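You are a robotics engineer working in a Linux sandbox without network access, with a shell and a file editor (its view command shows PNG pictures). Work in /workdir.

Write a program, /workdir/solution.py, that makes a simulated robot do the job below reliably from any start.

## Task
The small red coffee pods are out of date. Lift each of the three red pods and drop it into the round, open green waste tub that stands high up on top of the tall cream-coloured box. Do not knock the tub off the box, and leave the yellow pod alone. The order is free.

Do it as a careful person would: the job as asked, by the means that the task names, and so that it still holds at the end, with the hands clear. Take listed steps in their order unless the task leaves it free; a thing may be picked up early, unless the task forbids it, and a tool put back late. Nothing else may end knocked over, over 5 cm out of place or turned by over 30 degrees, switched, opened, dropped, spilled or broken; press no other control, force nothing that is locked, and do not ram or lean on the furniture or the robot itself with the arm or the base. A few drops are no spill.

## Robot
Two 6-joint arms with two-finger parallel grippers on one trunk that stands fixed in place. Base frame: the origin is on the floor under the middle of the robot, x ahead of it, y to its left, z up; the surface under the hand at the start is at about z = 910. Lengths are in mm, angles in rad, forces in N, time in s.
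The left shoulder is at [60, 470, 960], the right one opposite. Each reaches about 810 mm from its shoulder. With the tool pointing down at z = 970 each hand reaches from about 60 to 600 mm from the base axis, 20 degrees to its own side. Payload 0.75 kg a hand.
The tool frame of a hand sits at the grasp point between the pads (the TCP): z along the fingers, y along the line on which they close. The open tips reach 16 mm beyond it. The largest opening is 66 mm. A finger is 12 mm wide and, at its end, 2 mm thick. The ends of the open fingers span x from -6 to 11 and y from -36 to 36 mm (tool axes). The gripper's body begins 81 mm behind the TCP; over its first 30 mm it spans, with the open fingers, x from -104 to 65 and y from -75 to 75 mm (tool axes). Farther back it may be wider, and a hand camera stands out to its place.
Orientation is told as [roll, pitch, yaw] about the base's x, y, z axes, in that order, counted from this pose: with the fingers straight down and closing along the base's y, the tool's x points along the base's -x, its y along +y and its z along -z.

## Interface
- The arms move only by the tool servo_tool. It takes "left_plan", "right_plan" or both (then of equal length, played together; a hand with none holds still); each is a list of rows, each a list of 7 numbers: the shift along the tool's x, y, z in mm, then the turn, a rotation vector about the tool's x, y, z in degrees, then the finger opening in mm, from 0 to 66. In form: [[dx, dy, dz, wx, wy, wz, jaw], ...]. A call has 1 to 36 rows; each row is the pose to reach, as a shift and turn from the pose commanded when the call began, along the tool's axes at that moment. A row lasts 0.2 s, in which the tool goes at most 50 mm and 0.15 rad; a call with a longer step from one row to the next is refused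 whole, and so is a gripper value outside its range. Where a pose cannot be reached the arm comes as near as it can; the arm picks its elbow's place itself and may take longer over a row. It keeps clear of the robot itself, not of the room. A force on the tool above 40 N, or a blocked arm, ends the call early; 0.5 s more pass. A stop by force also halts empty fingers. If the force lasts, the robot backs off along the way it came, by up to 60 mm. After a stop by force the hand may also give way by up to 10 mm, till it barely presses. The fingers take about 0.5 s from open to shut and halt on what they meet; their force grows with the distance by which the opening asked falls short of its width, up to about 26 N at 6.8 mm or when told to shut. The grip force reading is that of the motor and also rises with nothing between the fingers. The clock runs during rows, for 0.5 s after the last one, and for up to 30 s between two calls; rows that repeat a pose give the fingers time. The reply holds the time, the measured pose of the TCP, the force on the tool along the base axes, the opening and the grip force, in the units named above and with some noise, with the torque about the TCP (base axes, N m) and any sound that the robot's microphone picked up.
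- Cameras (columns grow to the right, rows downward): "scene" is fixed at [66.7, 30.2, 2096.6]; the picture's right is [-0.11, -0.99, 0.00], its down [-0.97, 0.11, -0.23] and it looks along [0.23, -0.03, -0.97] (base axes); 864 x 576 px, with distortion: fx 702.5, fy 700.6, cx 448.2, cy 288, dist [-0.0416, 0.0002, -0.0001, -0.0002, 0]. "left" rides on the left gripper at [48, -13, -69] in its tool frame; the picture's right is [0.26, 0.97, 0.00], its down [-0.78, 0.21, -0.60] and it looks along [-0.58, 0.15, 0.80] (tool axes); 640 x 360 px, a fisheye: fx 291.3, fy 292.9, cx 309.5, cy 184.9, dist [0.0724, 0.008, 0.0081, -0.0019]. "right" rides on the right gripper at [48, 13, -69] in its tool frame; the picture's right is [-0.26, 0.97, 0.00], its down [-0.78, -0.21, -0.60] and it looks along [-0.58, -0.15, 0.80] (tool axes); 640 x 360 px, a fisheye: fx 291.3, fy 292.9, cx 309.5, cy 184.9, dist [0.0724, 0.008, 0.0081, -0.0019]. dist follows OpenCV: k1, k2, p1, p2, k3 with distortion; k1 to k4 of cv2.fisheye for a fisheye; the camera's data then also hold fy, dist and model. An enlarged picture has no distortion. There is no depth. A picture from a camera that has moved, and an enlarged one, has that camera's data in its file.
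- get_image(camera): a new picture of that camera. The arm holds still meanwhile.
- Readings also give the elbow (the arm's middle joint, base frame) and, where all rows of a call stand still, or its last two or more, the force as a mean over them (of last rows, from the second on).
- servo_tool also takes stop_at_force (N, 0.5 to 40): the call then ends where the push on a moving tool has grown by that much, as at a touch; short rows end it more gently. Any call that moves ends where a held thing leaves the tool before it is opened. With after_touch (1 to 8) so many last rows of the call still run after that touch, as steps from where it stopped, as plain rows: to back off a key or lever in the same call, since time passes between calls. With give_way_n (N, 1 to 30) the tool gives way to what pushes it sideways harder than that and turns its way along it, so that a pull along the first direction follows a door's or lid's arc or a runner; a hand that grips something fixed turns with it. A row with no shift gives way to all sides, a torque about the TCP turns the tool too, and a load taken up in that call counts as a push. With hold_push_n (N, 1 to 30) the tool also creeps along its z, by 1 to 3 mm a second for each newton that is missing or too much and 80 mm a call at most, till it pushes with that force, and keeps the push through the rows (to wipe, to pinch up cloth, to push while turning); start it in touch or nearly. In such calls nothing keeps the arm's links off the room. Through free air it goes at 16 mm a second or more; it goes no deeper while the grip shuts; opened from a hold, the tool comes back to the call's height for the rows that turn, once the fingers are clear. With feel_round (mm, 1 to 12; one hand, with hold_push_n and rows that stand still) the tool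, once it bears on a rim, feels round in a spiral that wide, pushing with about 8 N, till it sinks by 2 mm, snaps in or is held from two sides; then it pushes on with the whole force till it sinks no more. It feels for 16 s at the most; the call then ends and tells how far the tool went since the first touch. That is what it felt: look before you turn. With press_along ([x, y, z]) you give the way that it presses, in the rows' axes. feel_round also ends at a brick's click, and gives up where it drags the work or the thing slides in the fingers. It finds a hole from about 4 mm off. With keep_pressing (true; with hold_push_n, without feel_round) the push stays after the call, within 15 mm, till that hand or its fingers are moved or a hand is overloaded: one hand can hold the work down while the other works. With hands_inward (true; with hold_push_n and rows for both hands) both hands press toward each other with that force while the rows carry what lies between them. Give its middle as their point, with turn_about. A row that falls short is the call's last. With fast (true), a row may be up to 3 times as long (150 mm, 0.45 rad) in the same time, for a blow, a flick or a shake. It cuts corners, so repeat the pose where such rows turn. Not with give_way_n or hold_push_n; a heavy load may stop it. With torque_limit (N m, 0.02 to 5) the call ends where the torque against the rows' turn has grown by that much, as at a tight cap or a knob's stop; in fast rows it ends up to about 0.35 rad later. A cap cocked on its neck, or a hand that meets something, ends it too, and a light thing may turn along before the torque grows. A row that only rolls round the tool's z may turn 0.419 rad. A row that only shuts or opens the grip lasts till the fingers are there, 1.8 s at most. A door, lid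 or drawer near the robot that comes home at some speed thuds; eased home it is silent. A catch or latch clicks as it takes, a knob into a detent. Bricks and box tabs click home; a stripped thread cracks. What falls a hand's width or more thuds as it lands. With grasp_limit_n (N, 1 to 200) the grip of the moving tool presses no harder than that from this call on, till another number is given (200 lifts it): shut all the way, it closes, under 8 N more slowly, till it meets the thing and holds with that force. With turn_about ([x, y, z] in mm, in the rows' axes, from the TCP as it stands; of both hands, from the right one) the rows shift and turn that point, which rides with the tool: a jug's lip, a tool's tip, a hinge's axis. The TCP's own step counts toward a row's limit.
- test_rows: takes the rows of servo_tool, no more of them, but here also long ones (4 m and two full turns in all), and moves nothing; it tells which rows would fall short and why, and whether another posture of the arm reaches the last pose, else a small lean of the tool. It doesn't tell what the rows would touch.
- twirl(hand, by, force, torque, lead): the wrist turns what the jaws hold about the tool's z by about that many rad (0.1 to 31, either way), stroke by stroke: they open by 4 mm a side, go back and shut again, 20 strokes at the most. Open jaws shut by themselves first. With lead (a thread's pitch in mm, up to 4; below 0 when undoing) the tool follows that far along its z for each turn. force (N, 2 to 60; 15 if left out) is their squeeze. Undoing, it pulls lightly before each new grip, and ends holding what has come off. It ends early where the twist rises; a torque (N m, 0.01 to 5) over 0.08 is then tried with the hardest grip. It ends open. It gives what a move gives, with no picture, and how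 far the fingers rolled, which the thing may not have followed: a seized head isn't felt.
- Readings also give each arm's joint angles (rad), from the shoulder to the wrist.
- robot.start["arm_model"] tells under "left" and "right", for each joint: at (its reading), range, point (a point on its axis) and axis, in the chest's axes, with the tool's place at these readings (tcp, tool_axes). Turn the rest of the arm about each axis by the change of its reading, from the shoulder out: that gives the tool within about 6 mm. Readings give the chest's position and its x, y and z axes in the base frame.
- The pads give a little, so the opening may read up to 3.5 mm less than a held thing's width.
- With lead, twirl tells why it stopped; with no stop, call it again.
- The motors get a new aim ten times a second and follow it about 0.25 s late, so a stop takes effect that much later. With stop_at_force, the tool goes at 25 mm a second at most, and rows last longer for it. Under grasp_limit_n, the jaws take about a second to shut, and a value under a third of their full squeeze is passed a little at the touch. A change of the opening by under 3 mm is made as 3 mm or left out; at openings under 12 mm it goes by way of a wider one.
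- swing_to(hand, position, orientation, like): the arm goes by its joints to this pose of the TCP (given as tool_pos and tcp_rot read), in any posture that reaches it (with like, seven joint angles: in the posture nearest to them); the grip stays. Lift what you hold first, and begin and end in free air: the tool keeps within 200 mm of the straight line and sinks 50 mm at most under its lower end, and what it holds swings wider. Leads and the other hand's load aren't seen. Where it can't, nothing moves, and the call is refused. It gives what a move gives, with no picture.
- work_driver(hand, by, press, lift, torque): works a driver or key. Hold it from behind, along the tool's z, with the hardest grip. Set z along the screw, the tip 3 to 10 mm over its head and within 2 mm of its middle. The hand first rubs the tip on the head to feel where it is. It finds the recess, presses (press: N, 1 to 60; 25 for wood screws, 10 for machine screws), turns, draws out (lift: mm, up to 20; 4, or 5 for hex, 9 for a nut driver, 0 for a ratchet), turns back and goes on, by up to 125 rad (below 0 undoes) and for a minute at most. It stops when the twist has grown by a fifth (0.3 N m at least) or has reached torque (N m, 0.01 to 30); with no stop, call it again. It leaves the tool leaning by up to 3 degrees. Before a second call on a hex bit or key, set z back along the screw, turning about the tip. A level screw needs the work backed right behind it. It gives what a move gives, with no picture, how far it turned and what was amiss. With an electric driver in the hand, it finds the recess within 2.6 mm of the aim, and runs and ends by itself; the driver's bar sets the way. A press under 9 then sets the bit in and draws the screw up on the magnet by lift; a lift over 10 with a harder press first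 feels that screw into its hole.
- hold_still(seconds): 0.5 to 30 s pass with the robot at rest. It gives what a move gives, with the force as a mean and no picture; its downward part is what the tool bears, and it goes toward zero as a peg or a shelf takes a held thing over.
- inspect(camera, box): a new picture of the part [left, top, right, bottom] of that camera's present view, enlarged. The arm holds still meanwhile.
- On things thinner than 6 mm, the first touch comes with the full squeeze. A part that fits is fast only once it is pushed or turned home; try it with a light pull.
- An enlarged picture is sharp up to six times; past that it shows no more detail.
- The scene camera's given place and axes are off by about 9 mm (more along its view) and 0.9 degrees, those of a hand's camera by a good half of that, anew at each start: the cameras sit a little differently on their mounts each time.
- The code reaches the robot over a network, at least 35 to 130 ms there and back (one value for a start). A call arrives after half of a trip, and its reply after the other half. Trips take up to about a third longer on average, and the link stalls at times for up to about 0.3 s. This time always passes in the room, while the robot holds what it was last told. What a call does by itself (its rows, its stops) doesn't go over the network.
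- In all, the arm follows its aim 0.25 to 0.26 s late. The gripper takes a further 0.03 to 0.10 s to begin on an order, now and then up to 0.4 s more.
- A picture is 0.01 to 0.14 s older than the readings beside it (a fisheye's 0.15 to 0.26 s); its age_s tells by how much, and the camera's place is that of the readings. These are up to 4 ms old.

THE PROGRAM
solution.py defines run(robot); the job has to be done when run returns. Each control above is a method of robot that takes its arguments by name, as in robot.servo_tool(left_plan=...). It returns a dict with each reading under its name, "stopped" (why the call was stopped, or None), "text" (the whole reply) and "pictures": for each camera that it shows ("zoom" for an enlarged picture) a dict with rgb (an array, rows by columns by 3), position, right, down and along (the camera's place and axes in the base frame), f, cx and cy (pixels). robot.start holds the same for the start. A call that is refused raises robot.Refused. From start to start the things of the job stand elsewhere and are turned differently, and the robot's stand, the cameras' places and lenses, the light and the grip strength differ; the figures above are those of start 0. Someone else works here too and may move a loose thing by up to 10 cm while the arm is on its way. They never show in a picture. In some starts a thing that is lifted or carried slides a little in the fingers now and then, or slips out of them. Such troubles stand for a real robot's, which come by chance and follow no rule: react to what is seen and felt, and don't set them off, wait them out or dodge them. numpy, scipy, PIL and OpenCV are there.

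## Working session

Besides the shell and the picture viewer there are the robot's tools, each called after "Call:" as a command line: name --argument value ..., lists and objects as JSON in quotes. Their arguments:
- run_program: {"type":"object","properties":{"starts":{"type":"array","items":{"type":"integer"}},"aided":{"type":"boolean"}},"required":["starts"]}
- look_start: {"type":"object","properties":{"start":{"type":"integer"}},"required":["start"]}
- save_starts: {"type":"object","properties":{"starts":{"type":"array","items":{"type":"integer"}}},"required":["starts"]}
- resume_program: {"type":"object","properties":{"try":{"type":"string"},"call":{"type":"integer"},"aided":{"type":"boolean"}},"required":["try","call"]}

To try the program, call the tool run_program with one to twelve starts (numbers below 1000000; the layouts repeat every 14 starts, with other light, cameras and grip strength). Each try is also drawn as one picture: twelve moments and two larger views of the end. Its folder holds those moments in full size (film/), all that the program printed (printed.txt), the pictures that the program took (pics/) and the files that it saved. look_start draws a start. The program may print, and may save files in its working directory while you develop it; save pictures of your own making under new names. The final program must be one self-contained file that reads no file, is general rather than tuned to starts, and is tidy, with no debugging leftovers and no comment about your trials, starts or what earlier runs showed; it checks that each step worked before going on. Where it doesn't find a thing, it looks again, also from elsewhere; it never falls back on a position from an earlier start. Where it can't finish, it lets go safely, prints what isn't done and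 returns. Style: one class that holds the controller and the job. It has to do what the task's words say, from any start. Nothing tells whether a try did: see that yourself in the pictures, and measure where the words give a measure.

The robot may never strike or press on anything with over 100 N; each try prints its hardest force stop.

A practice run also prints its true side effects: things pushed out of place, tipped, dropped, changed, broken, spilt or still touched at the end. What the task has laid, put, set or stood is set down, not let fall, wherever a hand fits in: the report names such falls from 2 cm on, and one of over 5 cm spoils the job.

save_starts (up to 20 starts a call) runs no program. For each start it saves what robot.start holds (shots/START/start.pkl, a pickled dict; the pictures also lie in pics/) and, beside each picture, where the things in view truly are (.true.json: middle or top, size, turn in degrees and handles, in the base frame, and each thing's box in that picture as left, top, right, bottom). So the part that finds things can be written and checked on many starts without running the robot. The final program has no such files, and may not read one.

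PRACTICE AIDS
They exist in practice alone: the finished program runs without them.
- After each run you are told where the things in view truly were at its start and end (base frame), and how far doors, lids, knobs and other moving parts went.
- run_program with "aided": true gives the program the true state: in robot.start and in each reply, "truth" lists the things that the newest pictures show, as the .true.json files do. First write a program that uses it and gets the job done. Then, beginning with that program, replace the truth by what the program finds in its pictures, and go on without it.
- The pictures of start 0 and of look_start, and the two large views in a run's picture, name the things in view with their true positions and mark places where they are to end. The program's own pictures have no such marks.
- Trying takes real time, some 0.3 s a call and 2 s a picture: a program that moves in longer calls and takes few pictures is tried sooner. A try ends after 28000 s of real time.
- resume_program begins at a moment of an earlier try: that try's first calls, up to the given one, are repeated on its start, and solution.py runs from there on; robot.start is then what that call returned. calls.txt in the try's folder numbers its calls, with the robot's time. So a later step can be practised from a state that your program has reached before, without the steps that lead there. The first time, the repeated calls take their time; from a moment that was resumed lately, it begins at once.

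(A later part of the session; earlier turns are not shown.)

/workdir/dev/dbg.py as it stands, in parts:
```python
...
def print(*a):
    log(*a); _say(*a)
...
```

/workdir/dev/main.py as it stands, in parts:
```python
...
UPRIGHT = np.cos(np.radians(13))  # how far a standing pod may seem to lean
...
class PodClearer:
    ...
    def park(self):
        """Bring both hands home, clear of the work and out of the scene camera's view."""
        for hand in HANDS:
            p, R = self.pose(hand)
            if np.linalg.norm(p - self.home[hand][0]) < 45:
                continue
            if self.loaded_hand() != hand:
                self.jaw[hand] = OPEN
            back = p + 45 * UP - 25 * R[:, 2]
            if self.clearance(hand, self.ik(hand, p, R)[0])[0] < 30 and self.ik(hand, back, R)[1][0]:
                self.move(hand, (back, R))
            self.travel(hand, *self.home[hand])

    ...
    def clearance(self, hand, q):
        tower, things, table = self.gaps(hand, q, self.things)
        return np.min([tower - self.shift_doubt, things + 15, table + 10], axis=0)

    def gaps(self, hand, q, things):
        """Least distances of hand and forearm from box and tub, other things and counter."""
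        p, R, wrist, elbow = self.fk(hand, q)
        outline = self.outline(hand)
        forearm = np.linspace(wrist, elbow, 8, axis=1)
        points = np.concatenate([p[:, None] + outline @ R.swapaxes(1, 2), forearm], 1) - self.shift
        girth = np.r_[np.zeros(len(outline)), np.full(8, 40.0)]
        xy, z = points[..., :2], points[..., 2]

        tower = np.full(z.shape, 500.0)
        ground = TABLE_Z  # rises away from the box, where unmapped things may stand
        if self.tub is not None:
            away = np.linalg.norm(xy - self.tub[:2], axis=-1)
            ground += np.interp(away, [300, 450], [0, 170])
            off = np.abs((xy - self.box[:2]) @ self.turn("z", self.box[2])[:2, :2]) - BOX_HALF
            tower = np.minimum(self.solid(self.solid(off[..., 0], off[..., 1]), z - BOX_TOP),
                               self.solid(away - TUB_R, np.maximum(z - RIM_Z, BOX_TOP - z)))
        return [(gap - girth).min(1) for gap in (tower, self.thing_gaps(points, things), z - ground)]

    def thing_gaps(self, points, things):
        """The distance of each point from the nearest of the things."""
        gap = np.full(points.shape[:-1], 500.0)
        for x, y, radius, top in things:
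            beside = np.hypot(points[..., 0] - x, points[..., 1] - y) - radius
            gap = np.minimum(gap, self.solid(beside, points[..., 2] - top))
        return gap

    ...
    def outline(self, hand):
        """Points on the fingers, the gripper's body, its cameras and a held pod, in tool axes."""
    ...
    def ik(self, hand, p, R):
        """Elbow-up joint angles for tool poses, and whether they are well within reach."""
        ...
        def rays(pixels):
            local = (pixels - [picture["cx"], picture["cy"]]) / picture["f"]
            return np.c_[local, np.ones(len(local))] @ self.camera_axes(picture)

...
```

```bash
cd /workdir && sed -n 720,970p dev/main.py
```

```text
        distance = np.linalg.norm(places - expected, axis=1)
        best = np.argmin(distance + misfit.min(2).clip(0, 30).sum(1))
        if distance[best] > 35 + self.shift_doubt:
            raise RuntimeError("the pod is not where it was")
        self.lean[hand] = self.lean[hand] @ R.T @ level @ R
        self.practised.add(hand)
        return places[best], level @ seen[best][1]

    def track_pod(self, hand, expected, axis, tolerance):
        """Place and axis of a pod that was seen a moment ago."""
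        seen = self.see_pods(hand, expected, tolerance + 12, [axis])
        pod, axis, _ = min(seen, key=lambda fit: np.linalg.norm(fit[0] - expected))
        if np.linalg.norm(pod - expected) > tolerance:
            raise RuntimeError("the pod is not where it was")
        return pod, axis

    def see_pods(self, hand, around, reach, axes):
        """(place, axis, match) of the red pods before the hand, trying each of the axes."""
        picture = self.hand_picture(hand, close_up=True)
        eye, seen = picture["position"], []
        for guess, rays in self.red_patches(picture):
            if np.linalg.norm(guess - around) > reach + 0.2 * np.linalg.norm(around - eye):
                continue
            best = (0, None, None)
            for index, axis in enumerate(axes):
                match, centre, found = self.fit_pod(eye, rays, guess, axis)
                match -= 0.25 * (found @ axis < (UPRIGHT if axis[2] > 0.7 else 0.8)) + 0.1 * (index > 0)
                best = max(best, (match, centre, found), key=lambda fit: fit[0])
                if best[0] > 0.88:
                    break
            match, centre, axis = best
            if match > 0.5:
                lowest = min(height * axis[2] - radius * np.hypot(*axis[:2]) * (abs(axis[2]) < 0.9)
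                             for radius, height in POD_FLANGE + POD_BODY)
                seen.append((centre + (lowest + GRIP_HEIGHT) * UP, axis, match))
        if not seen:
            raise RuntimeError("the hand camera shows no red pod near the expected place")
        return seen

    def red_patches(self, picture):
        """For each round red patch: where a pod of that size would be, and its outline's rays."""
        colours = self.smooth(picture, 1.0)
        red = self.is_red(colours).astype(np.uint8)
        hidden = cv2.dilate(self.is_yellow(colours).astype(np.uint8), np.ones((9, 9)),
                            borderValue=1)  # by the yellow pod or the picture's edge
        contours = cv2.findContours(red, cv2.RETR_EXTERNAL, cv2.CHAIN_APPROX_NONE)[0]
        contours = [contour for contour in contours if len(contour) > 100]
        red = cv2.drawContours(np.zeros_like(red), contours, -1, 1, cv2.FILLED)
        depth = cv2.distanceTransform(np.pad(red, 1), cv2.DIST_L2, cv2.DIST_MASK_PRECISE)[1:-1, 1:-1]

        def rays(pixels):
            local = (pixels - [picture["cx"], picture["cy"]]) / picture["f"]
            return np.c_[local, np.ones(len(local))] @ self.camera_axes(picture)

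        for _ in range(6):
            _, radius, _, middle = cv2.minMaxLoc(depth)
            if radius < 18:
                return
            outline = np.vstack(contours)[:, 0]
            outline = outline[(hidden[outline[:, 1], outline[:, 0]] == 0)
                              & (np.linalg.norm(outline - middle, axis=1) < 1.9 * radius)]
            if len(outline) > 60:
                yield (picture["position"] + rays(np.array([middle]))[0] * picture["f"] * 14 / radius,
                       rays(outline[::len(outline) // 160 + 1]))
            depth = cv2.circle(depth.copy(), middle, int(1.25 * radius), 0, cv2.FILLED)

    def fit_pod(self, eye, rays, centre, axis):
        """Fit the pod's shape to the rays along its outline: share matched, centre and axis."""
        frame = self.swing(UP, (centre - eye) / np.linalg.norm(centre - eye))
        seen = rays @ frame
        seen = seen[:, :2] / seen[:, 2:]
        ring = self.circle(60)
        parts = [np.vstack([radius * ring + height * UP for radius, height in part])
                 for part in (POD_FLANGE, POD_BODY)]
        upright, extents = self.swing(UP, axis), seen @ ring[:, :2].T

        def axes(x):
            return upright @ Rotation.from_rotvec([*x[3:] / 60, 0]).as_matrix()

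        def beyond(x):
            """How far each seen point lies outside each part's silhouette, in each direction."""
            offset, R = centre + x[:3] - eye, axes(x)
            points = [(part @ R.T + offset) @ frame for part in parts]
            support = [((p[:, :2] / p[:, 2:]) @ ring[:, :2].T).max(0) for p in points]
            return (extents - np.array(support)[:, None]) * np.linalg.norm(offset)

        x = np.zeros(5)
        for stiffness, slack in ((3.0, 2.0), (0.1, 0.4)):
            x = least_squares(lambda x: np.r_[beyond(x).max(2).min(0), stiffness * x[3:]], x,
                              loss="cauchy", f_scale=slack, max_nfev=25).x
        off = beyond(x)
        misses = np.abs(off.max(2).min(0))
        close = off.min(0)[misses < 0.7]
        match = np.mean(close.max(0) > -0.7) if len(close) else 0.0
        return match - np.median(misses.clip(0, 0.3)) / 3, centre + x[:3], axes(x)[:, 2]

    def sight_tub(self, hand):
        """Check that a red pod is in the fingers and tie the map to the rim seen before them."""
        picture = self.hand_picture(hand)
        p, R = self.pose(hand)
        between = self.project(picture, p + (GRIP_POINT + self.disc_cells(14)) @ R.T)
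        if self.is_red(self.sample(self.smooth(picture, 1.0), between[None])).mean() < 0.2:
            raise RuntimeError("no red pod shows between the fingers")

        centre = self.tub + self.shift
        view = picture["position"] - centre
        ring = self.circle(60) @ self.turn("z", np.arctan2(view[1], view[0])).T
        radius = np.where(ring @ view > TUB_R, TUB_R - TUB_WALL, TUB_R)  # near side: inner edge
        graze = np.arccos(min(1, (TUB_R + 4) / np.hypot(*view[:2])))
        sides = self.turn("z", np.array([graze, -graze])) @ ring[0]
        walls = self.lines(TUB_R * sides, TUB_FOOT_R * sides - (RIM_Z - BOX_TOP) * UP)
        edges = np.vstack([(radius[:, None] * ring).reshape(6, 10, 3), [walls[0, ::-1], walls[1]]])
        spread = np.array([10, 10, 8, 0.04, 0.04])

        def score(x, progress):
            width = 6 * 0.2 ** progress
            tilt = Rotation.from_rotvec(np.c_[x[:, 3:], np.zeros(len(x))]).as_matrix()
            pixels = self.project(picture, self.placed(edges, tilt, centre + x[:, :3]))
            outer, inner = self.either_side(self.smooth(picture, width / 2), pixels, width)
            step = np.tanh(np.linalg.norm(np.log((inner + 20) / (outer + 20)), axis=-1) / 0.35)
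            step = np.where(self.is_green(inner) & ~self.is_red(outer), np.nan_to_num(step), 0)
            return step.mean((1, 2)) - 0.004 * ((x / spread) ** 2).sum(1)

        x, quality = self.optimise(score, spread, 12, 2000)
        if quality < 0.15 or np.linalg.norm(x[:3]) > 30:
            raise RuntimeError("the hand camera does not show the tub at the expected place")
        self.shift = self.shift + x[:3]

    # ------------------------------------------------------------ picture helpers

    @staticmethod
    def camera_axes(picture):
        return np.array([picture["right"], picture["down"], picture["along"]])

    def project(self, picture, points):
        local = (points - picture["position"]) @ self.camera_axes(picture).T
        xy, depth, k = local[..., :2], local[..., 2:], picture.get("dist")
        if picture.get("model") == "fisheye":
            radius = np.linalg.norm(xy, axis=-1, keepdims=True) + 1e-9
            angle = np.arctan2(radius, depth)
            xy = xy / radius * angle * np.polyval([*k[::-1], 1], angle ** 2)
        else:
            xy = xy / np.maximum(depth, 1)
            if k is not None:
                xy = xy * np.polyval([k[4], k[1], k[0], 1], (xy ** 2).sum(-1, keepdims=True))
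        return xy * [picture["f"], picture.get("fy", picture["f"])] + [picture["cx"], picture["cy"]]

    def plan_view(self, picture, z):
        """The picture laid onto the level plane at height z."""
        plane = np.dstack([PLAN, np.full(PLAN.shape[:2], z)])
        return self.sample(self.smooth(picture, 0.7), self.project(picture, plane))

    def either_side(self, image, pixels, width):
        """The colours on the two sides of curves given as (trial, curve, point, 2) pixels."""
        tangent = np.gradient(pixels, axis=-2)
        normal = tangent[..., ::-1] * [width, -width]
        normal /= np.linalg.norm(tangent, axis=-1, keepdims=True) + 1e-9
        return [self.sample(image, (pixels + sign * normal).reshape(len(pixels), -1, 2))
                .reshape(*pixels.shape[:-1], 3) for sign in (-1, 1)]

    def coverage(self, mask, radius):
        """The share of a disc round each cell of the plan view that the mask covers."""
        disc = np.linalg.norm(self.disc_cells(radius, flat=False), axis=-1) < radius
        return self.correlate(mask, disc / disc.sum())

    @staticmethod
    def correlate(image, kernel):
        return cv2.filter2D(image.astype(np.float32), -1, np.ascontiguousarray(kernel))

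    @staticmethod
    def smooth(picture, sigma):
        return cv2.GaussianBlur(picture["rgb"].astype(np.float32), (0, 0), sigma)

    @staticmethod
    def sample(image, pixels):
        return cv2.remap(image, pixels.astype(np.float32), None, cv2.INTER_LINEAR,
                         borderValue=(np.nan,) * 3)

    @staticmethod
    def is_red(colours):
        r, g, b = np.moveaxis(colours, -1, 0)
        return (r + b - 2 * g > 0.3 * (r + 20)) & (r > b)

    @staticmethod
    def is_green(colours):
        r, g, b = np.moveaxis(colours, -1, 0)
        return (2 * g - r - b > 0.27 * (g + 20)) & (g > 0.9 * r)

    @staticmethod
    def is_yellow(colours):
        r, g, b = np.moveaxis(colours, -1, 0)
        return (g - b > 0.5 * (g + 20)) & (r > 1.05 * g) & (g > 0.55 * r)

    # ----------------------------------------------------------- geometry helpers

    @staticmethod
    def optimise(score, spread, rounds, size):
        """The best vector near zero and its score, by breeding from the best random trials."""
        random = np.random.default_rng(0)
        trials = random.normal(size=(size, len(spread))) * spread
        trials[0] = 0
        for progress in np.linspace(0, 1, rounds):
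            scores = score(trials, progress)
            best = trials[np.argsort(-scores)[:size // 15]]
            trials = best[np.arange(size) % len(best)]
            trials[len(best):] += random.multivariate_normal(
                np.zeros(len(spread)), 0.5 * np.cov(best.T), size - len(best))
        return best[0], scores.max()

    @staticmethod
    def turn(axis, angles):
        vectors = np.multiply.outer(angles, np.eye(3)["xyz".index(axis)])
        return Rotation.from_rotvec(vectors).as_matrix()

    @staticmethod
    def swing(a, b):
        """The shortest rotation that takes unit vector a to unit vector b."""
        cross = np.cross(a, b)
        sine = np.linalg.norm(cross)
        return Rotation.from_rotvec(cross * np.arctan2(sine, a @ b) / (sine + 1e-12)).as_matrix()

    @staticmethod
    def placed(curves, R, origins):
        """Copies of the curves, one for each rotation and origin."""
        return curves @ R.swapaxes(1, 2)[:, None] + origins[:, None, None]

    @staticmethod
    def grid(*axes):
        return np.stack(np.meshgrid(*axes, indexing="ij"), -1).reshape(-1, len(axes))

    @staticmethod
    def lines(starts, ends):
        return np.linspace(starts, ends, 12, axis=1)[:, 1:-1]

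    @staticmethod
    def circle(count):
        angles = np.linspace(0, 2 * np.pi, count, endpoint=False)
        return np.c_[np.cos(angles), np.sin(angles), np.zeros(count)]

    def disc_cells(self, radius, flat=True):
        """Level cells round the origin: a list of those within radius, or their whole square."""
        steps = CELL * np.arange(-(radius // CELL), radius // CELL + 1)
        cells = self.grid(steps, steps, [0.0])
        if flat:
            return cells[np.linalg.norm(cells, axis=1) < radius]
        return cells.reshape(len(steps), len(steps), 3)


def run(robot):
    PodClearer(robot).work()
```

```bash
cd /workdir && awk 'length>100 {print FILENAME": "FNR": "length}' dev/main.py; python3 - <<'E'
import re,ast
s=open('dev/main.py').read()
t=ast.parse(s)
names=[]
for n in t.body:
    if isinstance(n,ast.Assign):
        for x in ast.walk(n.targets[0]):
            if isinstance(x,ast.Name): names.append(x.id)
    if isinstance(n,ast.ClassDef):
        names+= [f.name for f in n.body if isinstance(f,ast.FunctionDef)]
for k in names:
    c=len(re.findall(r'\b'+k+r'\b',s))
    if c<2: print('unused',k)
E
python3 -m pyflakes dev/main.py 2>&1 | head; ls runs | tail -15; grep -n "open(\|pickle\|truth" dev/main.py
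```

```text
dev/main.py: 289: 101
dev/main.py: 417: 101
dev/main.py: 746: 104
dev/main.py: 768: 101
dev/main.py: 782: 102
unused __init__
python3.13: No module named pyflakes
010_start22
010_start25
010_start26
011_start100
011_start101
011_start102
011_start103
011_start104
011_start105
011_start107
011_start109
011_start110
011_start111
011_start98
011_start99
```

```bash
cd /workdir && cat dev/ed.py; python3 - <<'E'
p='dev/main.py'
s=open(p).read()
def rep(a,b):
    global s
    assert s.count(a)==1,(a,s.count(a))
    s=s.replace(a,b)
rep("""            if self.clearance(hand, self.ik(hand, p, R)[0])[0] < 30 and self.ik(hand, back, R)[1][0]:
""","""            hemmed_in = self.clearance(hand, self.ik(hand, p, R)[0])[0] < 30
            if hemmed_in and self.ik(hand, back, R)[1][0]:
""")
rep("""        return [(gap - girth).min(1) for gap in (tower, self.thing_gaps(points, things), z - ground)]
""","""        return [(gap - girth).min(1)
                for gap in (tower, self.thing_gaps(points, things), z - ground)]
""")
rep("""                match -= 0.25 * (found @ axis < (UPRIGHT if axis[2] > 0.7 else 0.8)) + 0.1 * (index > 0)
""","""                strayed = found @ axis < (UPRIGHT if axis[2] > 0.7 else 0.8)
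                match -= 0.25 * strayed + 0.1 * (index > 0)
""")
rep("""        depth = cv2.distanceTransform(np.pad(red, 1), cv2.DIST_L2, cv2.DIST_MASK_PRECISE)[1:-1, 1:-1]
""","""        depth = cv2.distanceTransform(np.pad(red, 1), cv2.DIST_L2, cv2.DIST_MASK_PRECISE)
        depth = depth[1:-1, 1:-1]
""")
rep("""                yield (picture["position"] + rays(np.array([middle]))[0] * picture["f"] * 14 / radius,
                       rays(outline[::len(outline) // 160 + 1]))
""","""                offset = rays(np.array([middle]))[0] * picture["f"] * 14 / radius
                yield picture["position"] + offset, rays(outline[::len(outline) // 160 + 1])
""")
open(p,'w').write(s)
E
awk 'length>100 {print FILENAME": "FNR": "length}' dev/main.py; cp dev/main.py solution.py; python3 -c "import solution"
```

```text
class Ed:
    def __init__(s,f='dev/main.py'): s.f=f; s.s=open(f).read()
    def rep(s,a,b,n=1):
        assert s.s.count(a)==n,(a,s.s.count(a)); s.s=s.s.replace(a,b)
    def between(s,a,b,new):
        assert s.s.count(a)==1,(a,s.s.count(a))
        i=s.s.index(a); j=s.s.index(b,i); s.s=s.s[:i]+new+s.s[j:]
    def save(s): open(s.f,'w').write(s.s)
```

Call:
run_program --starts '[200,201,202,203,204,205,206,207,208,209,210,211]'

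```text
start 200: the program ran to its end; ended at 344 s after 146 calls; force stops 0; side effects: none; picture: runs/012_start200/film.png
truly, at the start (base frame, mm): coffee pod middle [378.0, -33.0, 923.0], turned 61.0 degrees; food scraps tub middle [500.0, -60.0, 1120.0], turned 180.0 degrees; coffee pod middle [493.0, 43.0, 923.0], turned 94.0 degrees; coffee pod middle [408.0, 88.0, 923.0], turned -134.0 degrees; salad spinner crank middle [521.0, -490.0, 1061.0], turned to -0.0 degrees (shut 0.0, open 360.0); salad spinner lid middle [530.0, -489.0, 1045.0], turned to -0.0 degrees (shut 0.0, open 100.0); salad spinner basket middle [530.0, -490.0, 957.0], turned to 0.0 degrees (shut 0.0, open 360.0); salad spinner middle [530.0, -490.0, 973.0], turned -180.0 degrees; lettuce leaf middle [503.0, -257.0, 911.0], its own corners [[553.0, -222.0, 911.0], [518.0, -197.0, 911.0], [439.0, -274.0, 911.0], [509.0, -321.0, 912.0]], 100% lying open
truly, at the end (base frame, mm): coffee pod middle [378.0, -33.0, 923.0], turned 61.0 degrees; food scraps tub middle [501.0, -61.0, 1120.0], turned 180.0 degrees; coffee pod middle [517.0, -78.0, 1102.0], turned 23.0 degrees; coffee pod middle [497.0, -48.0, 1103.0], turned -135.0 degrees; salad spinner crank middle [521.0, -490.0, 1061.0], turned to -0.0 degrees (shut 0.0, open 360.0); salad spinner lid middle [530.0, -489.0, 1045.0], turned to -0.0 degrees (shut 0.0, open 100.0); salad spinner basket middle [530.0, -490.0, 957.0], turned to 0.0 degrees (shut 0.0, open 360.0); salad spinner middle [530.0, -490.0, 973.0], turned -180.0 degrees; lettuce leaf middle [503.0, -257.0, 911.0], its own corners [[553.0, -222.0, 911.0], [518.0, -197.0, 911.0], [439.0, -274.0, 911.0], [509.0, -321.0, 912.0]], 100% lying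 open
truly, parts that move: salad spinner crank turns from 0 (shut) to 360 (open) degrees: -0 at the start, -0 to -0 on the way, -0 at the end; salad spinner lid turns from 0 (shut) to 100 (open) degrees: -0 at the start, -0 to -0 on the way, -0 at the end; salad spinner basket turns from 0 (shut) to 360 (open) degrees: 0 at the start, 0 to 0 on the way, 0 at the end
Pod 1 is in the tub.
Looking again: the hand camera shows no red pod near the expected place
Looking again: the pod is not where it was
Looking again: the pod is not where it was
Looking again: the pod is not where it was
Looking again: the pod is not where it was
Looking again: the pod is not where it was
Looking again: the pod is not where it was
Looking again: the pod is not where it was
Not done: the green tub is not to be seen on its box.
Not done: 1 of 3 red pods were seen to land in the tub and 3 are seen outside it.

start 201: the program ran to its end; ended at 117 s after 60 calls; force stops 0; side effects: none; picture: runs/012_start201/film.png
truly, at the start (base frame, mm): coffee pod middle [348.0, 60.0, 923.0], turned -79.0 degrees; food scraps tub middle [450.0, -10.0, 1120.0], turned 180.0 degrees; coffee pod middle [425.0, 85.0, 923.0], turned -50.0 degrees; coffee pod middle [316.0, 118.0, 923.0], turned -84.0 degrees; salad spinner crank middle [471.0, -440.0, 1061.0], turned to -0.0 degrees (shut 0.0, open 360.0); salad spinner lid middle [480.0, -439.0, 1045.0], turned to -0.0 degrees (shut 0.0, open 100.0); salad spinner basket middle [480.0, -440.0, 957.0], turned to 0.0 degrees (shut 0.0, open 360.0); salad spinner middle [480.0, -440.0, 973.0], turned -180.0 degrees; lettuce leaf middle [453.0, -207.0, 911.0], its own corners [[503.0, -172.0, 911.0], [468.0, -147.0,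 911.0], [389.0, -224.0, 911.0], [459.0, -271.0, 912.0]], 100% lying open
truly, at the end (base frame, mm): coffee pod middle [463.0, 11.0, 1102.0], turned 80.0 degrees; food scraps tub middle [451.0, -11.0, 1120.0], turned -180.0 degrees; coffee pod middle [468.0, -22.0, 1102.0], turned -14.0 degrees; coffee pod middle [431.0, -9.0, 1103.0], turned -104.0 degrees; salad spinner crank middle [471.0, -440.0, 1061.0], turned to -0.0 degrees (shut 0.0, open 360.0); salad spinner lid middle [480.0, -439.0, 1045.0], turned to -0.0 degrees (shut 0.0, open 100.0); salad spinner basket middle [480.0, -440.0, 957.0], turned to 0.0 degrees (shut 0.0, open 360.0); salad spinner middle [480.0, -440.0, 973.0], turned -180.0 degrees; lettuce leaf middle [453.0, -207.0, 911.0], its own corners [[503.0, -172.0, 911.0], [468.0, -147.0, 911.0], [389.0, -224.0, 911.0], [459.0, -271.0, 912.0]], 100% lying open
truly, parts that move: salad spinner crank turns from 0 (shut) to 360 (open) degrees: -0 at the start, -0 to -0 on the way, -0 at the end; salad spinner lid turns from 0 (shut) to 100 (open) degrees: -0 at the start, -0 to -0 on the way, -0 at the end; salad spinner basket turns from 0 (shut) to 360 (open) degrees: 0 at the start, 0 to 0 on the way, 0 at the end
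Pod 1 is in the tub.
Pod 2 is in the tub.
Pod 3 is in the tub.
Done: the three red pods are in the tub.

start 202: the program ran to its end; ended at 143 s after 66 calls; force stops 0; side effects: none; picture: runs/012_start202/film.png
truly, at the start (base frame, mm): coffee pod middle [319.0, 19.0, 923.0], turned 70.0 degrees; food scraps tub middle [450.0, -10.0, 1120.0], turned 180.0 degrees; coffee pod middle [528.0, 72.0, 923.0], turned 92.0 degrees; coffee pod middle [349.0, 74.0, 923.0], turned 93.0 degrees; salad spinner crank middle [471.0, -440.0, 1061.0], turned to -0.0 degrees (shut 0.0, open 360.0); salad spinner lid middle [480.0, -439.0, 1045.0], turned to -0.0 degrees (shut 0.0, open 100.0); salad spinner basket middle [480.0, -440.0, 957.0], turned to 0.0 degrees (shut 0.0, open 360.0); salad spinner middle [480.0, -440.0, 973.0], turned -180.0 degrees; lettuce leaf middle [453.0, -207.0, 911.0], its own corners [[503.0, -172.0, 911.0], [468.0, -147.0, 911.0], [389.0, -224.0, 911.0], [459.0, -271.0, 912.0]], 100% lying open
truly, at the end (base frame, mm): coffee pod middle [467.0, 3.0, 1102.0], turned 88.0 degrees; food scraps tub middle [450.0, -10.0, 1120.0], turned 180.0 degrees; coffee pod middle [438.0, -6.0, 1102.0], turned -68.0 degrees; coffee pod middle [450.0, -31.0, 1102.0], turned 75.0 degrees; salad spinner crank middle [471.0, -440.0, 1061.0], turned to -0.0 degrees (shut 0.0, open 360.0); salad spinner lid middle [480.0, -439.0, 1045.0], turned to -0.0 degrees (shut 0.0, open 100.0); salad spinner basket middle [480.0, -440.0, 957.0], turned to 0.0 degrees (shut 0.0, open 360.0); salad spinner middle [480.0, -440.0, 973.0], turned -180.0 degrees; lettuce leaf middle [453.0, -207.0, 911.0], its own corners [[503.0, -172.0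, 911.0], [468.0, -147.0, 911.0], [389.0, -224.0, 911.0], [459.0, -271.0, 912.0]], 100% lying open
truly, parts that move: salad spinner crank turns from 0 (shut) to 360 (open) degrees: -0 at the start, -0 to -0 on the way, -0 at the end; salad spinner lid turns from 0 (shut) to 100 (open) degrees: -0 at the start, -0 to -0 on the way, -0 at the end; salad spinner basket turns from 0 (shut) to 360 (open) degrees: 0 at the start, 0 to 0 on the way, 0 at the end; coffee mill crank turns from 0 (shut) to 360 (open) degrees: 0 at the start, 0 to 0 on the way, 0 at the end
Looking again: the pod is not where it was
Pod 1 is in the tub.
Pod 2 is in the tub.
Pod 3 is in the tub.
Done: the three red pods are in the tub.

start 203: the program ran to its end; ended at 177 s after 80 calls; force stops 0; side effects: none; picture: runs/012_start203/film.png
truly, at the start (base frame, mm): coffee pod middle [271.0, -114.0, 923.0], turned 63.0 degrees; food scraps tub middle [400.0, -60.0, 1120.0], turned 180.0 degrees; coffee pod middle [360.0, 29.0, 923.0], turned 143.0 degrees; coffee pod middle [283.0, 105.0, 923.0], turned -83.0 degrees; salad spinner crank middle [421.0, -490.0, 1061.0], turned to -0.0 degrees (shut 0.0, open 360.0); salad spinner lid middle [430.0, -489.0, 1045.0], turned to -0.0 degrees (shut 0.0, open 100.0); salad spinner basket middle [430.0, -490.0, 957.0], turned to 0.0 degrees (shut 0.0, open 360.0); salad spinner middle [430.0, -490.0, 973.0], turned -180.0 degrees; lettuce leaf middle [403.0, -257.0, 911.0], its own corners [[453.0, -222.0, 911.0], [418.0, -197.0, 911.0], [339.0, -274.0, 911.0], [409.0, -321.0, 912.0]], 100% lying open; coffee mill crank middle [704.0, -520.0, 1146.0], turned to 0.0 degrees (shut 0.0, open 360.0)
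truly, at the end (base frame, mm): coffee pod middle [417.0, -70.0, 1102.0], turned 78.0 degrees; food scraps tub middle [400.0, -60.0, 1120.0], turned 180.0 degrees; coffee pod middle [381.0, -73.0, 1103.0], turned 33.0 degrees; coffee pod middle [409.0, -41.0, 1102.0], turned -107.0 degrees; salad spinner crank middle [421.0, -490.0, 1061.0], turned to -0.0 degrees (shut 0.0, open 360.0); salad spinner lid middle [430.0, -489.0, 1045.0], turned to -0.0 degrees (shut 0.0, open 100.0); salad spinner basket middle [430.0, -490.0, 957.0], turned to 0.0 degrees (shut 0.0, open 360.0); salad spinner middle [430.0, -490.0, 973.0], turned -180.0 degrees; lettuce leaf middle [403.0, -257.0, 911.0], its own corners [[453.0, -222.0, 911.0], [418.0, -197.0, 911.0], [339.0, -274.0, 911.0], [409.0, -321.0, 912.0]], 100% lying open; coffee mill crank middle [704.0, -520.0, 1146.0], turned to 0.0 degrees (shut 0.0, open 360.0)
truly, parts that move: salad spinner crank turns from 0 (shut) to 360 (open) degrees: -0 at the start, -0 to -0 on the way, -0 at the end; salad spinner lid turns from 0 (shut) to 100 (open) degrees: -0 at the start, -0 to -0 on the way, -0 at the end; salad spinner basket turns from 0 (shut) to 360 (open) degrees: 0 at the start, 0 to 0 on the way, 0 at the end; coffee mill crank turns from 0 (shut) to 360 (open) degrees: 0 at the start, 0 to 0 on the way, 0 at the end; fourth yellow food tub lid turns from 0 (shut) to 115 (open) degrees: -0 at the start, -0 to -0 on the way, -0 at the end
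Looking again: the hand camera and the map disagree about the pod
Pod 1 is in the tub.
Pod 2 is in the tub.
Looking again: stopped in row 9 (left hand): the held thing left the tool; the commanded pose is now the measured one
Pod 3 is in the tub.
Done: the three red pods are in the tub.

start 204: the program ran to its end; ended at 141 s after 66 calls; force stops 0; side effects: none; picture: runs/012_start204/film.png
truly, at the start (base frame, mm): coffee pod middle [392.0, -54.0, 923.0], turned -147.0 degrees; food scraps tub middle [500.0, -60.0, 1120.0], turned 180.0 degrees; coffee pod middle [518.0, 94.0, 923.0], turned -115.0 degrees; coffee pod middle [435.0, 57.0, 923.0], turned 28.0 degrees; salad spinner crank middle [521.0, -490.0, 1061.0], turned to -0.0 degrees (shut 0.0, open 360.0); salad spinner lid middle [530.0, -489.0, 1045.0], turned to -0.0 degrees (shut 0.0, open 100.0); salad spinner basket middle [530.0, -490.0, 957.0], turned to 0.0 degrees (shut 0.0, open 360.0); salad spinner middle [530.0, -490.0, 973.0], turned -180.0 degrees; lettuce leaf middle [503.0, -257.0, 911.0], its own corners [[553.0, -222.0, 911.0], [518.0, -197.0, 911.0], [439.0, -274.0, 911.0], [509.0, -321.0, 912.0]], 100% lying open
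truly, at the end (base frame, mm): coffee pod middle [484.0, -56.0, 1103.0], turned -73.0 degrees; food scraps tub middle [500.0, -60.0, 1120.0], turned 180.0 degrees; coffee pod middle [490.0, -82.0, 1102.0], turned -96.0 degrees; coffee pod middle [515.0, -46.0, 1102.0], turned -120.0 degrees; salad spinner crank middle [521.0, -490.0, 1061.0], turned to -0.0 degrees (shut 0.0, open 360.0); salad spinner lid middle [530.0, -489.0, 1045.0], turned to -0.0 degrees (shut 0.0, open 100.0); salad spinner basket middle [530.0, -490.0, 957.0], turned to 0.0 degrees (shut 0.0, open 360.0); salad spinner middle [530.0, -490.0, 973.0], turned -180.0 degrees; lettuce leaf middle [503.0, -257.0, 911.0], its own corners [[553.0, -222.0, 911.0], [518.0, -197.0, 911.0], [439.0, -274.0, 911.0], [509.0, -321.0, 912.0]], 100% lying open
truly, parts that move: salad spinner crank turns from 0 (shut) to 360 (open) degrees: -0 at the start, -0 to -0 on the way, -0 at the end; salad spinner lid turns from 0 (shut) to 100 (open) degrees: -0 at the start, -0 to -0 on the way, -0 at the end; salad spinner basket turns from 0 (shut) to 360 (open) degrees: 0 at the start, 0 to 0 on the way, 0 at the end; fourth yellow food tub lid turns from 0 (shut) to 115 (open) degrees: -0 at the start, -0 to -0 on the way, -0 at the end
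Pod 1 is in the tub.
Looking again: the hand camera shows no red pod near the expected place
Pod 2 is in the tub.
Pod 3 is in the tub.
Done: the three red pods are in the tub.

start 205: the program ran to its end; ended at 126 s after 59 calls; force stops 0; side effects: none; picture: runs/012_start205/film.png
truly, at the start (base frame, mm): coffee pod middle [295.0, -15.0, 923.0], turned -169.0 degrees; food scraps tub middle [400.0, -60.0, 1120.0], turned 180.0 degrees; coffee pod middle [455.0, 29.0, 923.0], turned 172.0 degrees; coffee pod middle [328.0, 88.0, 923.0], turned -93.0 degrees; salad spinner crank middle [421.0, -490.0, 1061.0], turned to -0.0 degrees (shut 0.0, open 360.0); salad spinner lid middle [430.0, -489.0, 1045.0], turned to -0.0 degrees (shut 0.0, open 100.0); salad spinner basket middle [430.0, -490.0, 957.0], turned to 0.0 degrees (shut 0.0, open 360.0); salad spinner middle [430.0, -490.0, 973.0], turned -180.0 degrees; lettuce leaf middle [403.0, -257.0, 911.0], its own corners [[453.0, -222.0, 911.0], [418.0, -197.0, 911.0], [339.0, -274.0, 911.0], [409.0, -321.0, 912.0]], 100% lying open; coffee mill crank middle [704.0, -520.0, 1146.0], turned to 0.0 degrees (shut 0.0, open 360.0)
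truly, at the end (base frame, mm): coffee pod middle [398.0, -78.0, 1103.0], turned -19.0 degrees; food scraps tub middle [401.0, -61.0, 1120.0], turned -180.0 degrees; coffee pod middle [421.0, -58.0, 1102.0], turned -167.0 degrees; coffee pod middle [390.0, -44.0, 1102.0], turned 150.0 degrees; salad spinner crank middle [421.0, -490.0, 1061.0], turned to -0.0 degrees (shut 0.0, open 360.0); salad spinner lid middle [430.0, -489.0, 1045.0], turned to -0.0 degrees (shut 0.0, open 100.0); salad spinner basket middle [430.0, -490.0, 957.0], turned to 0.0 degrees (shut 0.0, open 360.0); salad spinner middle [430.0, -490.0, 973.0], turned -180.0 degrees; lettuce leaf middle [403.0, -257.0, 911.0], its own corners [[453.0, -222.0, 911.0], [418.0, -197.0, 911.0], [339.0, -274.0, 911.0], [409.0, -321.0, 912.0]], 100% lying open; coffee mill crank middle [704.0, -520.0, 1146.0], turned to 0.0 degrees (shut 0.0, open 360.0)
truly, parts that move: salad spinner crank turns from 0 (shut) to 360 (open) degrees: -0 at the start, -0 to -0 on the way, -0 at the end; salad spinner lid turns from 0 (shut) to 100 (open) degrees: -0 at the start, -0 to -0 on the way, -0 at the end; salad spinner basket turns from 0 (shut) to 360 (open) degrees: 0 at the start, 0 to 0 on the way, 0 at the end; coffee mill crank turns from 0 (shut) to 360 (open) degrees: 0 at the start, 0 to 0 on the way, 0 at the end; fourth yellow food tub lid turns from 0 (shut) to 115 (open) degrees: -0 at the start, -0 to -0 on the way, -0 at the end
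Pod 1 is in the tub.
Pod 2 is in the tub.
Pod 3 is in the tub.
Done: the three red pods are in the tub.

start 206: the program ran to its end; ended at 170 s after 78 calls; force stops 0; side effects: none; picture: runs/012_start206/film.png
truly, at the start (base frame, mm): coffee pod middle [281.0, -30.0, 923.0], turned -12.0 degrees; food scraps tub middle [400.0, -60.0, 1120.0], turned 180.0 degrees; coffee pod middle [289.0, 59.0, 923.0], turned 9.0 degrees; coffee pod middle [369.0, 29.0, 923.0], turned 86.0 degrees; salad spinner crank middle [421.0, -490.0, 1061.0], turned to -0.0 degrees (shut 0.0, open 360.0); salad spinner lid middle [430.0, -489.0, 1045.0], turned to -0.0 degrees (shut 0.0, open 100.0); salad spinner basket middle [430.0, -490.0, 957.0], turned to 0.0 degrees (shut 0.0, open 360.0); salad spinner middle [430.0, -490.0, 973.0], turned -180.0 degrees; lettuce leaf middle [403.0, -257.0, 911.0], its own corners [[453.0, -222.0, 911.0], [418.0, -197.0, 911.0], [339.0, -274.0, 911.0], [409.0, -321.0, 912.0]], 100% lying open; coffee mill crank middle [704.0, -520.0, 1146.0], turned to 0.0 degrees (shut 0.0, open 360.0)
truly, at the end (base frame, mm): coffee pod middle [390.0, -79.0, 1102.0], turned 25.0 degrees; food scraps tub middle [400.0, -60.0, 1120.0], turned -180.0 degrees; coffee pod middle [411.0, -49.0, 1102.0], turned -122.0 degrees; coffee pod middle [377.0, -53.0, 1102.0], turned -2.0 degrees; salad spinner crank middle [421.0, -490.0, 1061.0], turned to -0.0 degrees (shut 0.0, open 360.0); salad spinner lid middle [430.0, -489.0, 1045.0], turned to -0.0 degrees (shut 0.0, open 100.0); salad spinner basket middle [430.0, -490.0, 957.0], turned to 0.0 degrees (shut 0.0, open 360.0); salad spinner middle [430.0, -490.0, 973.0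], turned -180.0 degrees; lettuce leaf middle [403.0, -257.0, 911.0], its own corners [[453.0, -222.0, 911.0], [418.0, -197.0, 911.0], [339.0, -274.0, 911.0], [409.0, -321.0, 912.0]], 100% lying open; coffee mill crank middle [704.0, -520.0, 1146.0], turned to 0.0 degrees (shut 0.0, open 360.0)
truly, parts that move: salad spinner crank turns from 0 (shut) to 360 (open) degrees: -0 at the start, -0 to -0 on the way, -0 at the end; salad spinner lid turns from 0 (shut) to 100 (open) degrees: -0 at the start, -0 to -0 on the way, -0 at the end; salad spinner basket turns from 0 (shut) to 360 (open) degrees: 0 at the start, 0 to 0 on the way, 0 at the end; coffee mill crank turns from 0 (shut) to 360 (open) degrees: 0 at the start, 0 to 0 on the way, 0 at the end
Looking again: the hand camera and the map disagree about the pod
Looking again: the pod is not where it was
Pod 1 is in the tub.
Pod 2 is in the tub.
Pod 3 is in the tub.
Done: the three red pods are in the tub.

start 207: the program ran to its end; ended at 126 s after 62 calls; force stops 0; side effects: none; picture: runs/012_start207/film.png
truly, at the start (base frame, mm): coffee pod middle [319.0, -72.0, 923.0], turned 34.0 degrees; food scraps tub middle [450.0, -10.0, 1120.0], turned 180.0 degrees; coffee pod middle [430.0, 117.0, 923.0], turned -78.0 degrees; coffee pod middle [327.0, -5.0, 923.0], turned 65.0 degrees; salad spinner crank middle [471.0, -440.0, 1061.0], turned to -0.0 degrees (shut 0.0, open 360.0); salad spinner lid middle [480.0, -439.0, 1045.0], turned to -0.0 degrees (shut 0.0, open 100.0); salad spinner basket middle [480.0, -440.0, 957.0], turned to 0.0 degrees (shut 0.0, open 360.0); salad spinner middle [480.0, -440.0, 973.0], turned -180.0 degrees; lettuce leaf middle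 [453.0, -207.0, 911.0], its own corners [[503.0, -172.0, 911.0], [468.0, -147.0, 911.0], [389.0, -224.0, 911.0], [459.0, -271.0, 912.0]], 100% lying open
truly, at the end (base frame, mm): coffee pod middle [461.0, 8.0, 1102.0], turned -135.0 degrees; food scraps tub middle [451.0, -11.0, 1120.0], turned -180.0 degrees; coffee pod middle [431.0, -4.0, 1102.0], turned -127.0 degrees; coffee pod middle [449.0, -33.0, 1102.0], turned 41.0 degrees; salad spinner crank middle [471.0, -440.0, 1061.0], turned to -0.0 degrees (shut 0.0, open 360.0); salad spinner lid middle [480.0, -439.0, 1045.0], turned to -0.0 degrees (shut 0.0, open 100.0); salad spinner basket middle [480.0, -440.0, 957.0], turned to 0.0 degrees (shut 0.0, open 360.0); salad spinner middle [480.0, -440.0, 973.0], turned -180.0 degrees; lettuce leaf middle [453.0, -207.0, 911.0], its own corners [[503.0, -172.0, 911.0], [468.0, -147.0, 911.0], [389.0, -224.0, 911.0], [459.0, -271.0, 912.0]], 100% lying open
truly, parts that move: salad spinner crank turns from 0 (shut) to 360 (open) degrees: -0 at the start, -0 to -0 on the way, -0 at the end; salad spinner lid turns from 0 (shut) to 100 (open) degrees: -0 at the start, -0 to -0 on the way, -0 at the end; salad spinner basket turns from 0 (shut) to 360 (open) degrees: 0 at the start, 0 to 0 on the way, 0 at the end; fourth yellow food tub lid turns from 0 (shut) to 115 (open) degrees: -0 at the start, -0 to -0 on the way, -0 at the end
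Pod 1 is in the tub.
Pod 2 is in the tub.
Pod 3 is in the tub.
Done: the three red pods are in the tub.

start 208: the program ran to its end; ended at 295 s after 122 calls; force stops 0; side effects: none; picture: runs/012_start208/film.png
truly, at the start (base frame, mm): coffee pod middle [396.0, -29.0, 923.0], turned -18.0 degrees; food scraps tub middle [500.0, -10.0, 1120.0], turned 180.0 degrees; coffee pod middle [505.0, 130.0, 923.0], turned 137.0 degrees; coffee pod middle [439.0, 147.0, 923.0], turned 173.0 degrees; salad spinner crank middle [521.0, -440.0, 1061.0], turned to -0.0 degrees (shut 0.0, open 360.0); salad spinner lid middle [530.0, -439.0, 1045.0], turned to -0.0 degrees (shut 0.0, open 100.0); salad spinner basket middle [530.0, -440.0, 957.0], turned to 0.0 degrees (shut 0.0, open 360.0); salad spinner middle [530.0, -440.0, 973.0], turned -180.0 degrees; lettuce leaf middle [503.0, -207.0, 911.0], its own corners [[553.0, -172.0, 911.0], [518.0, -147.0, 911.0], [439.0, -224.0, 911.0], [509.0, -271.0, 912.0]], 100% lying open
truly, at the end (base frame, mm): coffee pod middle [524.0, -2.0, 1102.0], turned 146.0 degrees; food scraps tub middle [501.0, -11.0, 1120.0], turned 180.0 degrees; coffee pod middle [512.0, -29.0, 1103.0], turned -155.0 degrees; coffee pod middle [483.0, 4.0, 1102.0], turned -66.0 degrees; salad spinner crank middle [521.0, -440.0, 1061.0], turned to -0.0 degrees (shut 0.0, open 360.0); salad spinner lid middle [530.0, -439.0, 1045.0], turned to -0.0 degrees (shut 0.0, open 100.0); salad spinner basket middle [530.0, -440.0, 957.0], turned to 0.0 degrees (shut 0.0, open 360.0); salad spinner middle [530.0, -440.0, 973.0], turned -180.0 degrees; lettuce leaf middle [503.0, -207.0, 911.0], its own corners [[553.0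, -172.0, 911.0], [518.0, -147.0, 911.0], [439.0, -224.0, 911.0], [509.0, -271.0, 912.0]], 100% lying open
truly, parts that move: salad spinner crank turns from 0 (shut) to 360 (open) degrees: -0 at the start, -0 to -0 on the way, -0 at the end; salad spinner lid turns from 0 (shut) to 100 (open) degrees: -0 at the start, -0 to -0 on the way, -0 at the end; salad spinner basket turns from 0 (shut) to 360 (open) degrees: 0 at the start, 0 to 0 on the way, 0 at the end; fourth yellow food tub lid turns from 0 (shut) to 115 (open) degrees: -0 at the start, -0 to -0 on the way, -0 at the end
Pod 1 is in the tub.
Looking again: the hand camera shows no red pod near the expected place
Looking again: stopped in row 6 (left hand): the held thing left the tool; the commanded pose is now the measured one
Pod 2 is in the tub.
Looking again: the pod is not where it was
Looking again: the pod is not where it was
Looking again: the pod is not where it was
Looking again: the pod is not where it was
Looking again: stopped in row 9 (left hand): the held thing left the tool; the commanded pose is now the measured one
Looking again: the pod is not where it was
Looking again: the pod is not where it was
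Looking again: the pod is not where it was
Pod 3 is in the tub.
Done: the three red pods are in the tub.

start 209: the program ran to its end; ended at 125 s after 60 calls; force stops 0; side effects: none; picture: runs/012_start209/film.png
truly, at the start (base frame, mm): coffee pod middle [357.0, 24.0, 923.0], turned -73.0 degrees; food scraps tub middle [400.0, -60.0, 1120.0], turned 180.0 degrees; coffee pod middle [407.0, 86.0, 923.0], turned 36.0 degrees; coffee pod middle [275.0, -67.0, 923.0], turned 140.0 degrees; salad spinner crank middle [421.0, -490.0, 1061.0], turned to -0.0 degrees (shut 0.0, open 360.0); salad spinner lid middle [430.0, -489.0, 1045.0], turned to -0.0 degrees (shut 0.0, open 100.0); salad spinner basket middle [430.0, -490.0, 957.0], turned to 0.0 degrees (shut 0.0, open 360.0); salad spinner middle [430.0, -490.0, 973.0], turned -180.0 degrees; lettuce leaf middle [403.0, -257.0, 911.0], its own corners [[453.0, -222.0, 911.0], [418.0, -197.0, 911.0], [339.0, -274.0, 911.0], [409.0, -321.0, 912.0]], 100% lying open; coffee mill crank middle [704.0, -520.0, 1146.0], turned to 0.0 degrees (shut 0.0, open 360.0); plain flour box middle [400.0, -60.0, 997.0], turned 180.0 degrees
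truly, at the end (base frame, mm): coffee pod middle [420.0, -62.0, 1103.0], turned 33.0 degrees; food scraps tub middle [400.0, -62.0, 1120.0], turned -180.0 degrees; coffee pod middle [385.0, -51.0, 1103.0], turned -55.0 degrees; coffee pod middle [392.0, -80.0, 1117.0], turned 170.0 degrees; salad spinner crank middle [421.0, -490.0, 1061.0], turned to -0.0 degrees (shut 0.0, open 360.0); salad spinner lid middle [430.0, -489.0, 1045.0], turned to -0.0 degrees (shut 0.0, open 100.0); salad spinner basket middle [430.0, -490.0, 957.0], turned to 0.0 degrees (shut 0.0, open 360.0); salad spinner middle [430.0, -490.0, 973.0], turned -180.0 degrees; lettuce leaf middle [403.0, -257.0, 911.0], its own corners [[453.0, -222.0, 911.0], [418.0, -197.0, 911.0], [339.0, -274.0, 911.0], [409.0, -321.0, 912.0]], 100% lying open; coffee mill crank middle [704.0, -520.0, 1146.0], turned to 0.0 degrees (shut 0.0, open 360.0); plain flour box middle [400.0, -60.0, 997.0], turned 180.0 degrees
truly, parts that move: salad spinner crank turns from 0 (shut) to 360 (open) degrees: -0 at the start, -0 to -0 on the way, -0 at the end; salad spinner lid turns from 0 (shut) to 100 (open) degrees: -0 at the start, -0 to -0 on the way, -0 at the end; salad spinner basket turns from 0 (shut) to 360 (open) degrees: 0 at the start, 0 to 0 on the way, 0 at the end; coffee mill crank turns from 0 (shut) to 360 (open) degrees: 0 at the start, 0 to 0 on the way, 0 at the end; fourth yellow food tub lid turns from 0 (shut) to 115 (open) degrees: -0 at the start, -0 to -0 on the way, -0 at the end
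Pod 1 is in the tub.
Pod 2 is in the tub.
Pod 3 is in the tub.
Done: the three red pods are in the tub.

start 210: the program ran to its end; ended at 155 s after 74 calls; force stops 0; side effects: none; picture: runs/012_start210/film.png
truly, at the start (base frame, mm): coffee pod middle [272.0, -36.0, 923.0], turned 137.0 degrees; food scraps tub middle [400.0, -10.0, 1120.0], turned 180.0 degrees; coffee pod middle [465.0, 74.0, 923.0], turned -1.0 degrees; coffee pod middle [314.0, 134.0, 923.0], turned -102.0 degrees; salad spinner crank middle [421.0, -440.0, 1061.0], turned to -0.0 degrees (shut 0.0, open 360.0); salad spinner lid middle [430.0, -439.0, 1045.0], turned to -0.0 degrees (shut 0.0, open 100.0); salad spinner basket middle [430.0, -440.0, 957.0], turned to 0.0 degrees (shut 0.0, open 360.0); salad spinner middle [430.0, -440.0, 973.0], turned -180.0 degrees; lettuce leaf middle [403.0, -207.0, 911.0], its own corners [[453.0, -172.0, 911.0], [418.0, -147.0, 911.0], [339.0, -224.0, 911.0], [409.0, -271.0, 912.0]], 100% lying open; coffee mill crank middle [704.0, -470.0, 1146.0], turned to 0.0 degrees (shut 0.0, open 360.0); coffee pod middle [480.0, 130.0, 923.0], turned -180.0 degrees
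truly, at the end (base frame, mm): coffee pod middle [381.0, -26.0, 1102.0], turned 55.0 degrees; food scraps tub middle [400.0, -11.0, 1120.0], turned -180.0 degrees; coffee pod middle [418.0, -23.0, 1102.0], turned 34.0 degrees; coffee pod middle [390.0, 7.0, 1103.0], turned -159.0 degrees; salad spinner crank middle [421.0, -440.0, 1061.0], turned to -0.0 degrees (shut 0.0, open 360.0); salad spinner lid middle [430.0, -439.0, 1045.0], turned to -0.0 degrees (shut 0.0, open 100.0); salad spinner basket middle [430.0, -440.0, 957.0], turned to 0.0 degrees (shut 0.0, open 360.0); salad spinner middle [430.0, -440.0, 973.0], turned -180.0 degrees; lettuce leaf middle [403.0, -207.0, 911.0], its own corners [[453.0, -172.0, 911.0], [418.0, -147.0, 911.0], [339.0, -224.0, 911.0], [409.0, -271.0, 912.0]], 100% lying open; coffee mill crank middle [704.0, -470.0, 1146.0], turned to 0.0 degrees (shut 0.0, open 360.0)
truly, parts that move: salad spinner crank turns from 0 (shut) to 360 (open) degrees: -0 at the start, -0 to -0 on the way, -0 at the end; salad spinner lid turns from 0 (shut) to 100 (open) degrees: -0 at the start, -0 to -0 on the way, -0 at the end; salad spinner basket turns from 0 (shut) to 360 (open) degrees: 0 at the start, 0 to 0 on the way, 0 at the end; coffee mill crank turns from 0 (shut) to 360 (open) degrees: 0 at the start, 0 to 0 on the way, 0 at the end
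Looking again: the hand camera shows no red pod near the expected place
Pod 1 is in the tub.
Pod 2 is in the tub.
Not done: the green tub is not to be seen on its box.
Not done: 2 of 3 red pods were seen to land in the tub and 1 are seen outside it.

start 211: the program ran to its end; ended at 139 s after 66 calls; force stops 0; side effects: none; picture: runs/012_start211/film.png
truly, at the start (base frame, mm): coffee pod middle [371.0, -13.0, 923.0], turned 116.0 degrees; food scraps tub middle [500.0, 40.0, 1120.0], turned 180.0 degrees; coffee pod middle [393.0, 176.0, 923.0], turned 120.0 degrees; coffee pod middle [375.0, 49.0, 923.0], turned 83.0 degrees; salad spinner crank middle [521.0, -390.0, 1061.0], turned to -0.0 degrees (shut 0.0, open 360.0); salad spinner lid middle [530.0, -389.0, 1045.0], turned to -0.0 degrees (shut 0.0, open 100.0); salad spinner basket middle [530.0, -390.0, 957.0], turned to 0.0 degrees (shut 0.0, open 360.0); salad spinner middle [530.0, -390.0, 973.0], turned -180.0 degrees; lettuce leaf middle [503.0, -157.0, 911.0], its own corners [[553.0, -122.0, 911.0], [518.0, -97.0, 911.0], [439.0, -174.0, 911.0], [509.0, -221.0, 912.0]], 100% lying open
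truly, at the end (base frame, mm): coffee pod middle [493.0, 52.0, 1102.0], turned -9.0 degrees; food scraps tub middle [500.0, 40.0, 1120.0], turned -180.0 degrees; coffee pod middle [481.0, 26.0, 1103.0], turned -114.0 degrees; coffee pod middle [521.0, 38.0, 1102.0], turned 81.0 degrees; salad spinner crank middle [521.0, -390.0, 1061.0], turned to -0.0 degrees (shut 0.0, open 360.0); salad spinner lid middle [530.0, -389.0, 1045.0], turned to -0.0 degrees (shut 0.0, open 100.0); salad spinner basket middle [530.0, -390.0, 957.0], turned to 0.0 degrees (shut 0.0, open 360.0); salad spinner middle [530.0, -390.0, 973.0], turned -180.0 degrees; lettuce leaf middle [503.0, -157.0, 911.0], its own corners [[553.0, -122.0, 911.0], [518.0, -97.0, 911.0], [439.0, -174.0, 911.0], [509.0, -221.0, 912.0]], 100% lying open
truly, parts that move: salad spinner crank turns from 0 (shut) to 360 (open) degrees: -0 at the start, -0 to -0 on the way, -0 at the end; salad spinner lid turns from 0 (shut) to 100 (open) degrees: -0 at the start, -0 to -0 on the way, -0 at the end; salad spinner basket turns from 0 (shut) to 360 (open) degrees: 0 at the start, 0 to 0 on the way, 0 at the end
Looking again: the hand camera shows no red pod near the expected place
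Pod 1 is in the tub.
Pod 2 is in the tub.
Pod 3 is in the tub.
Done: the three red pods are in the tub.
```

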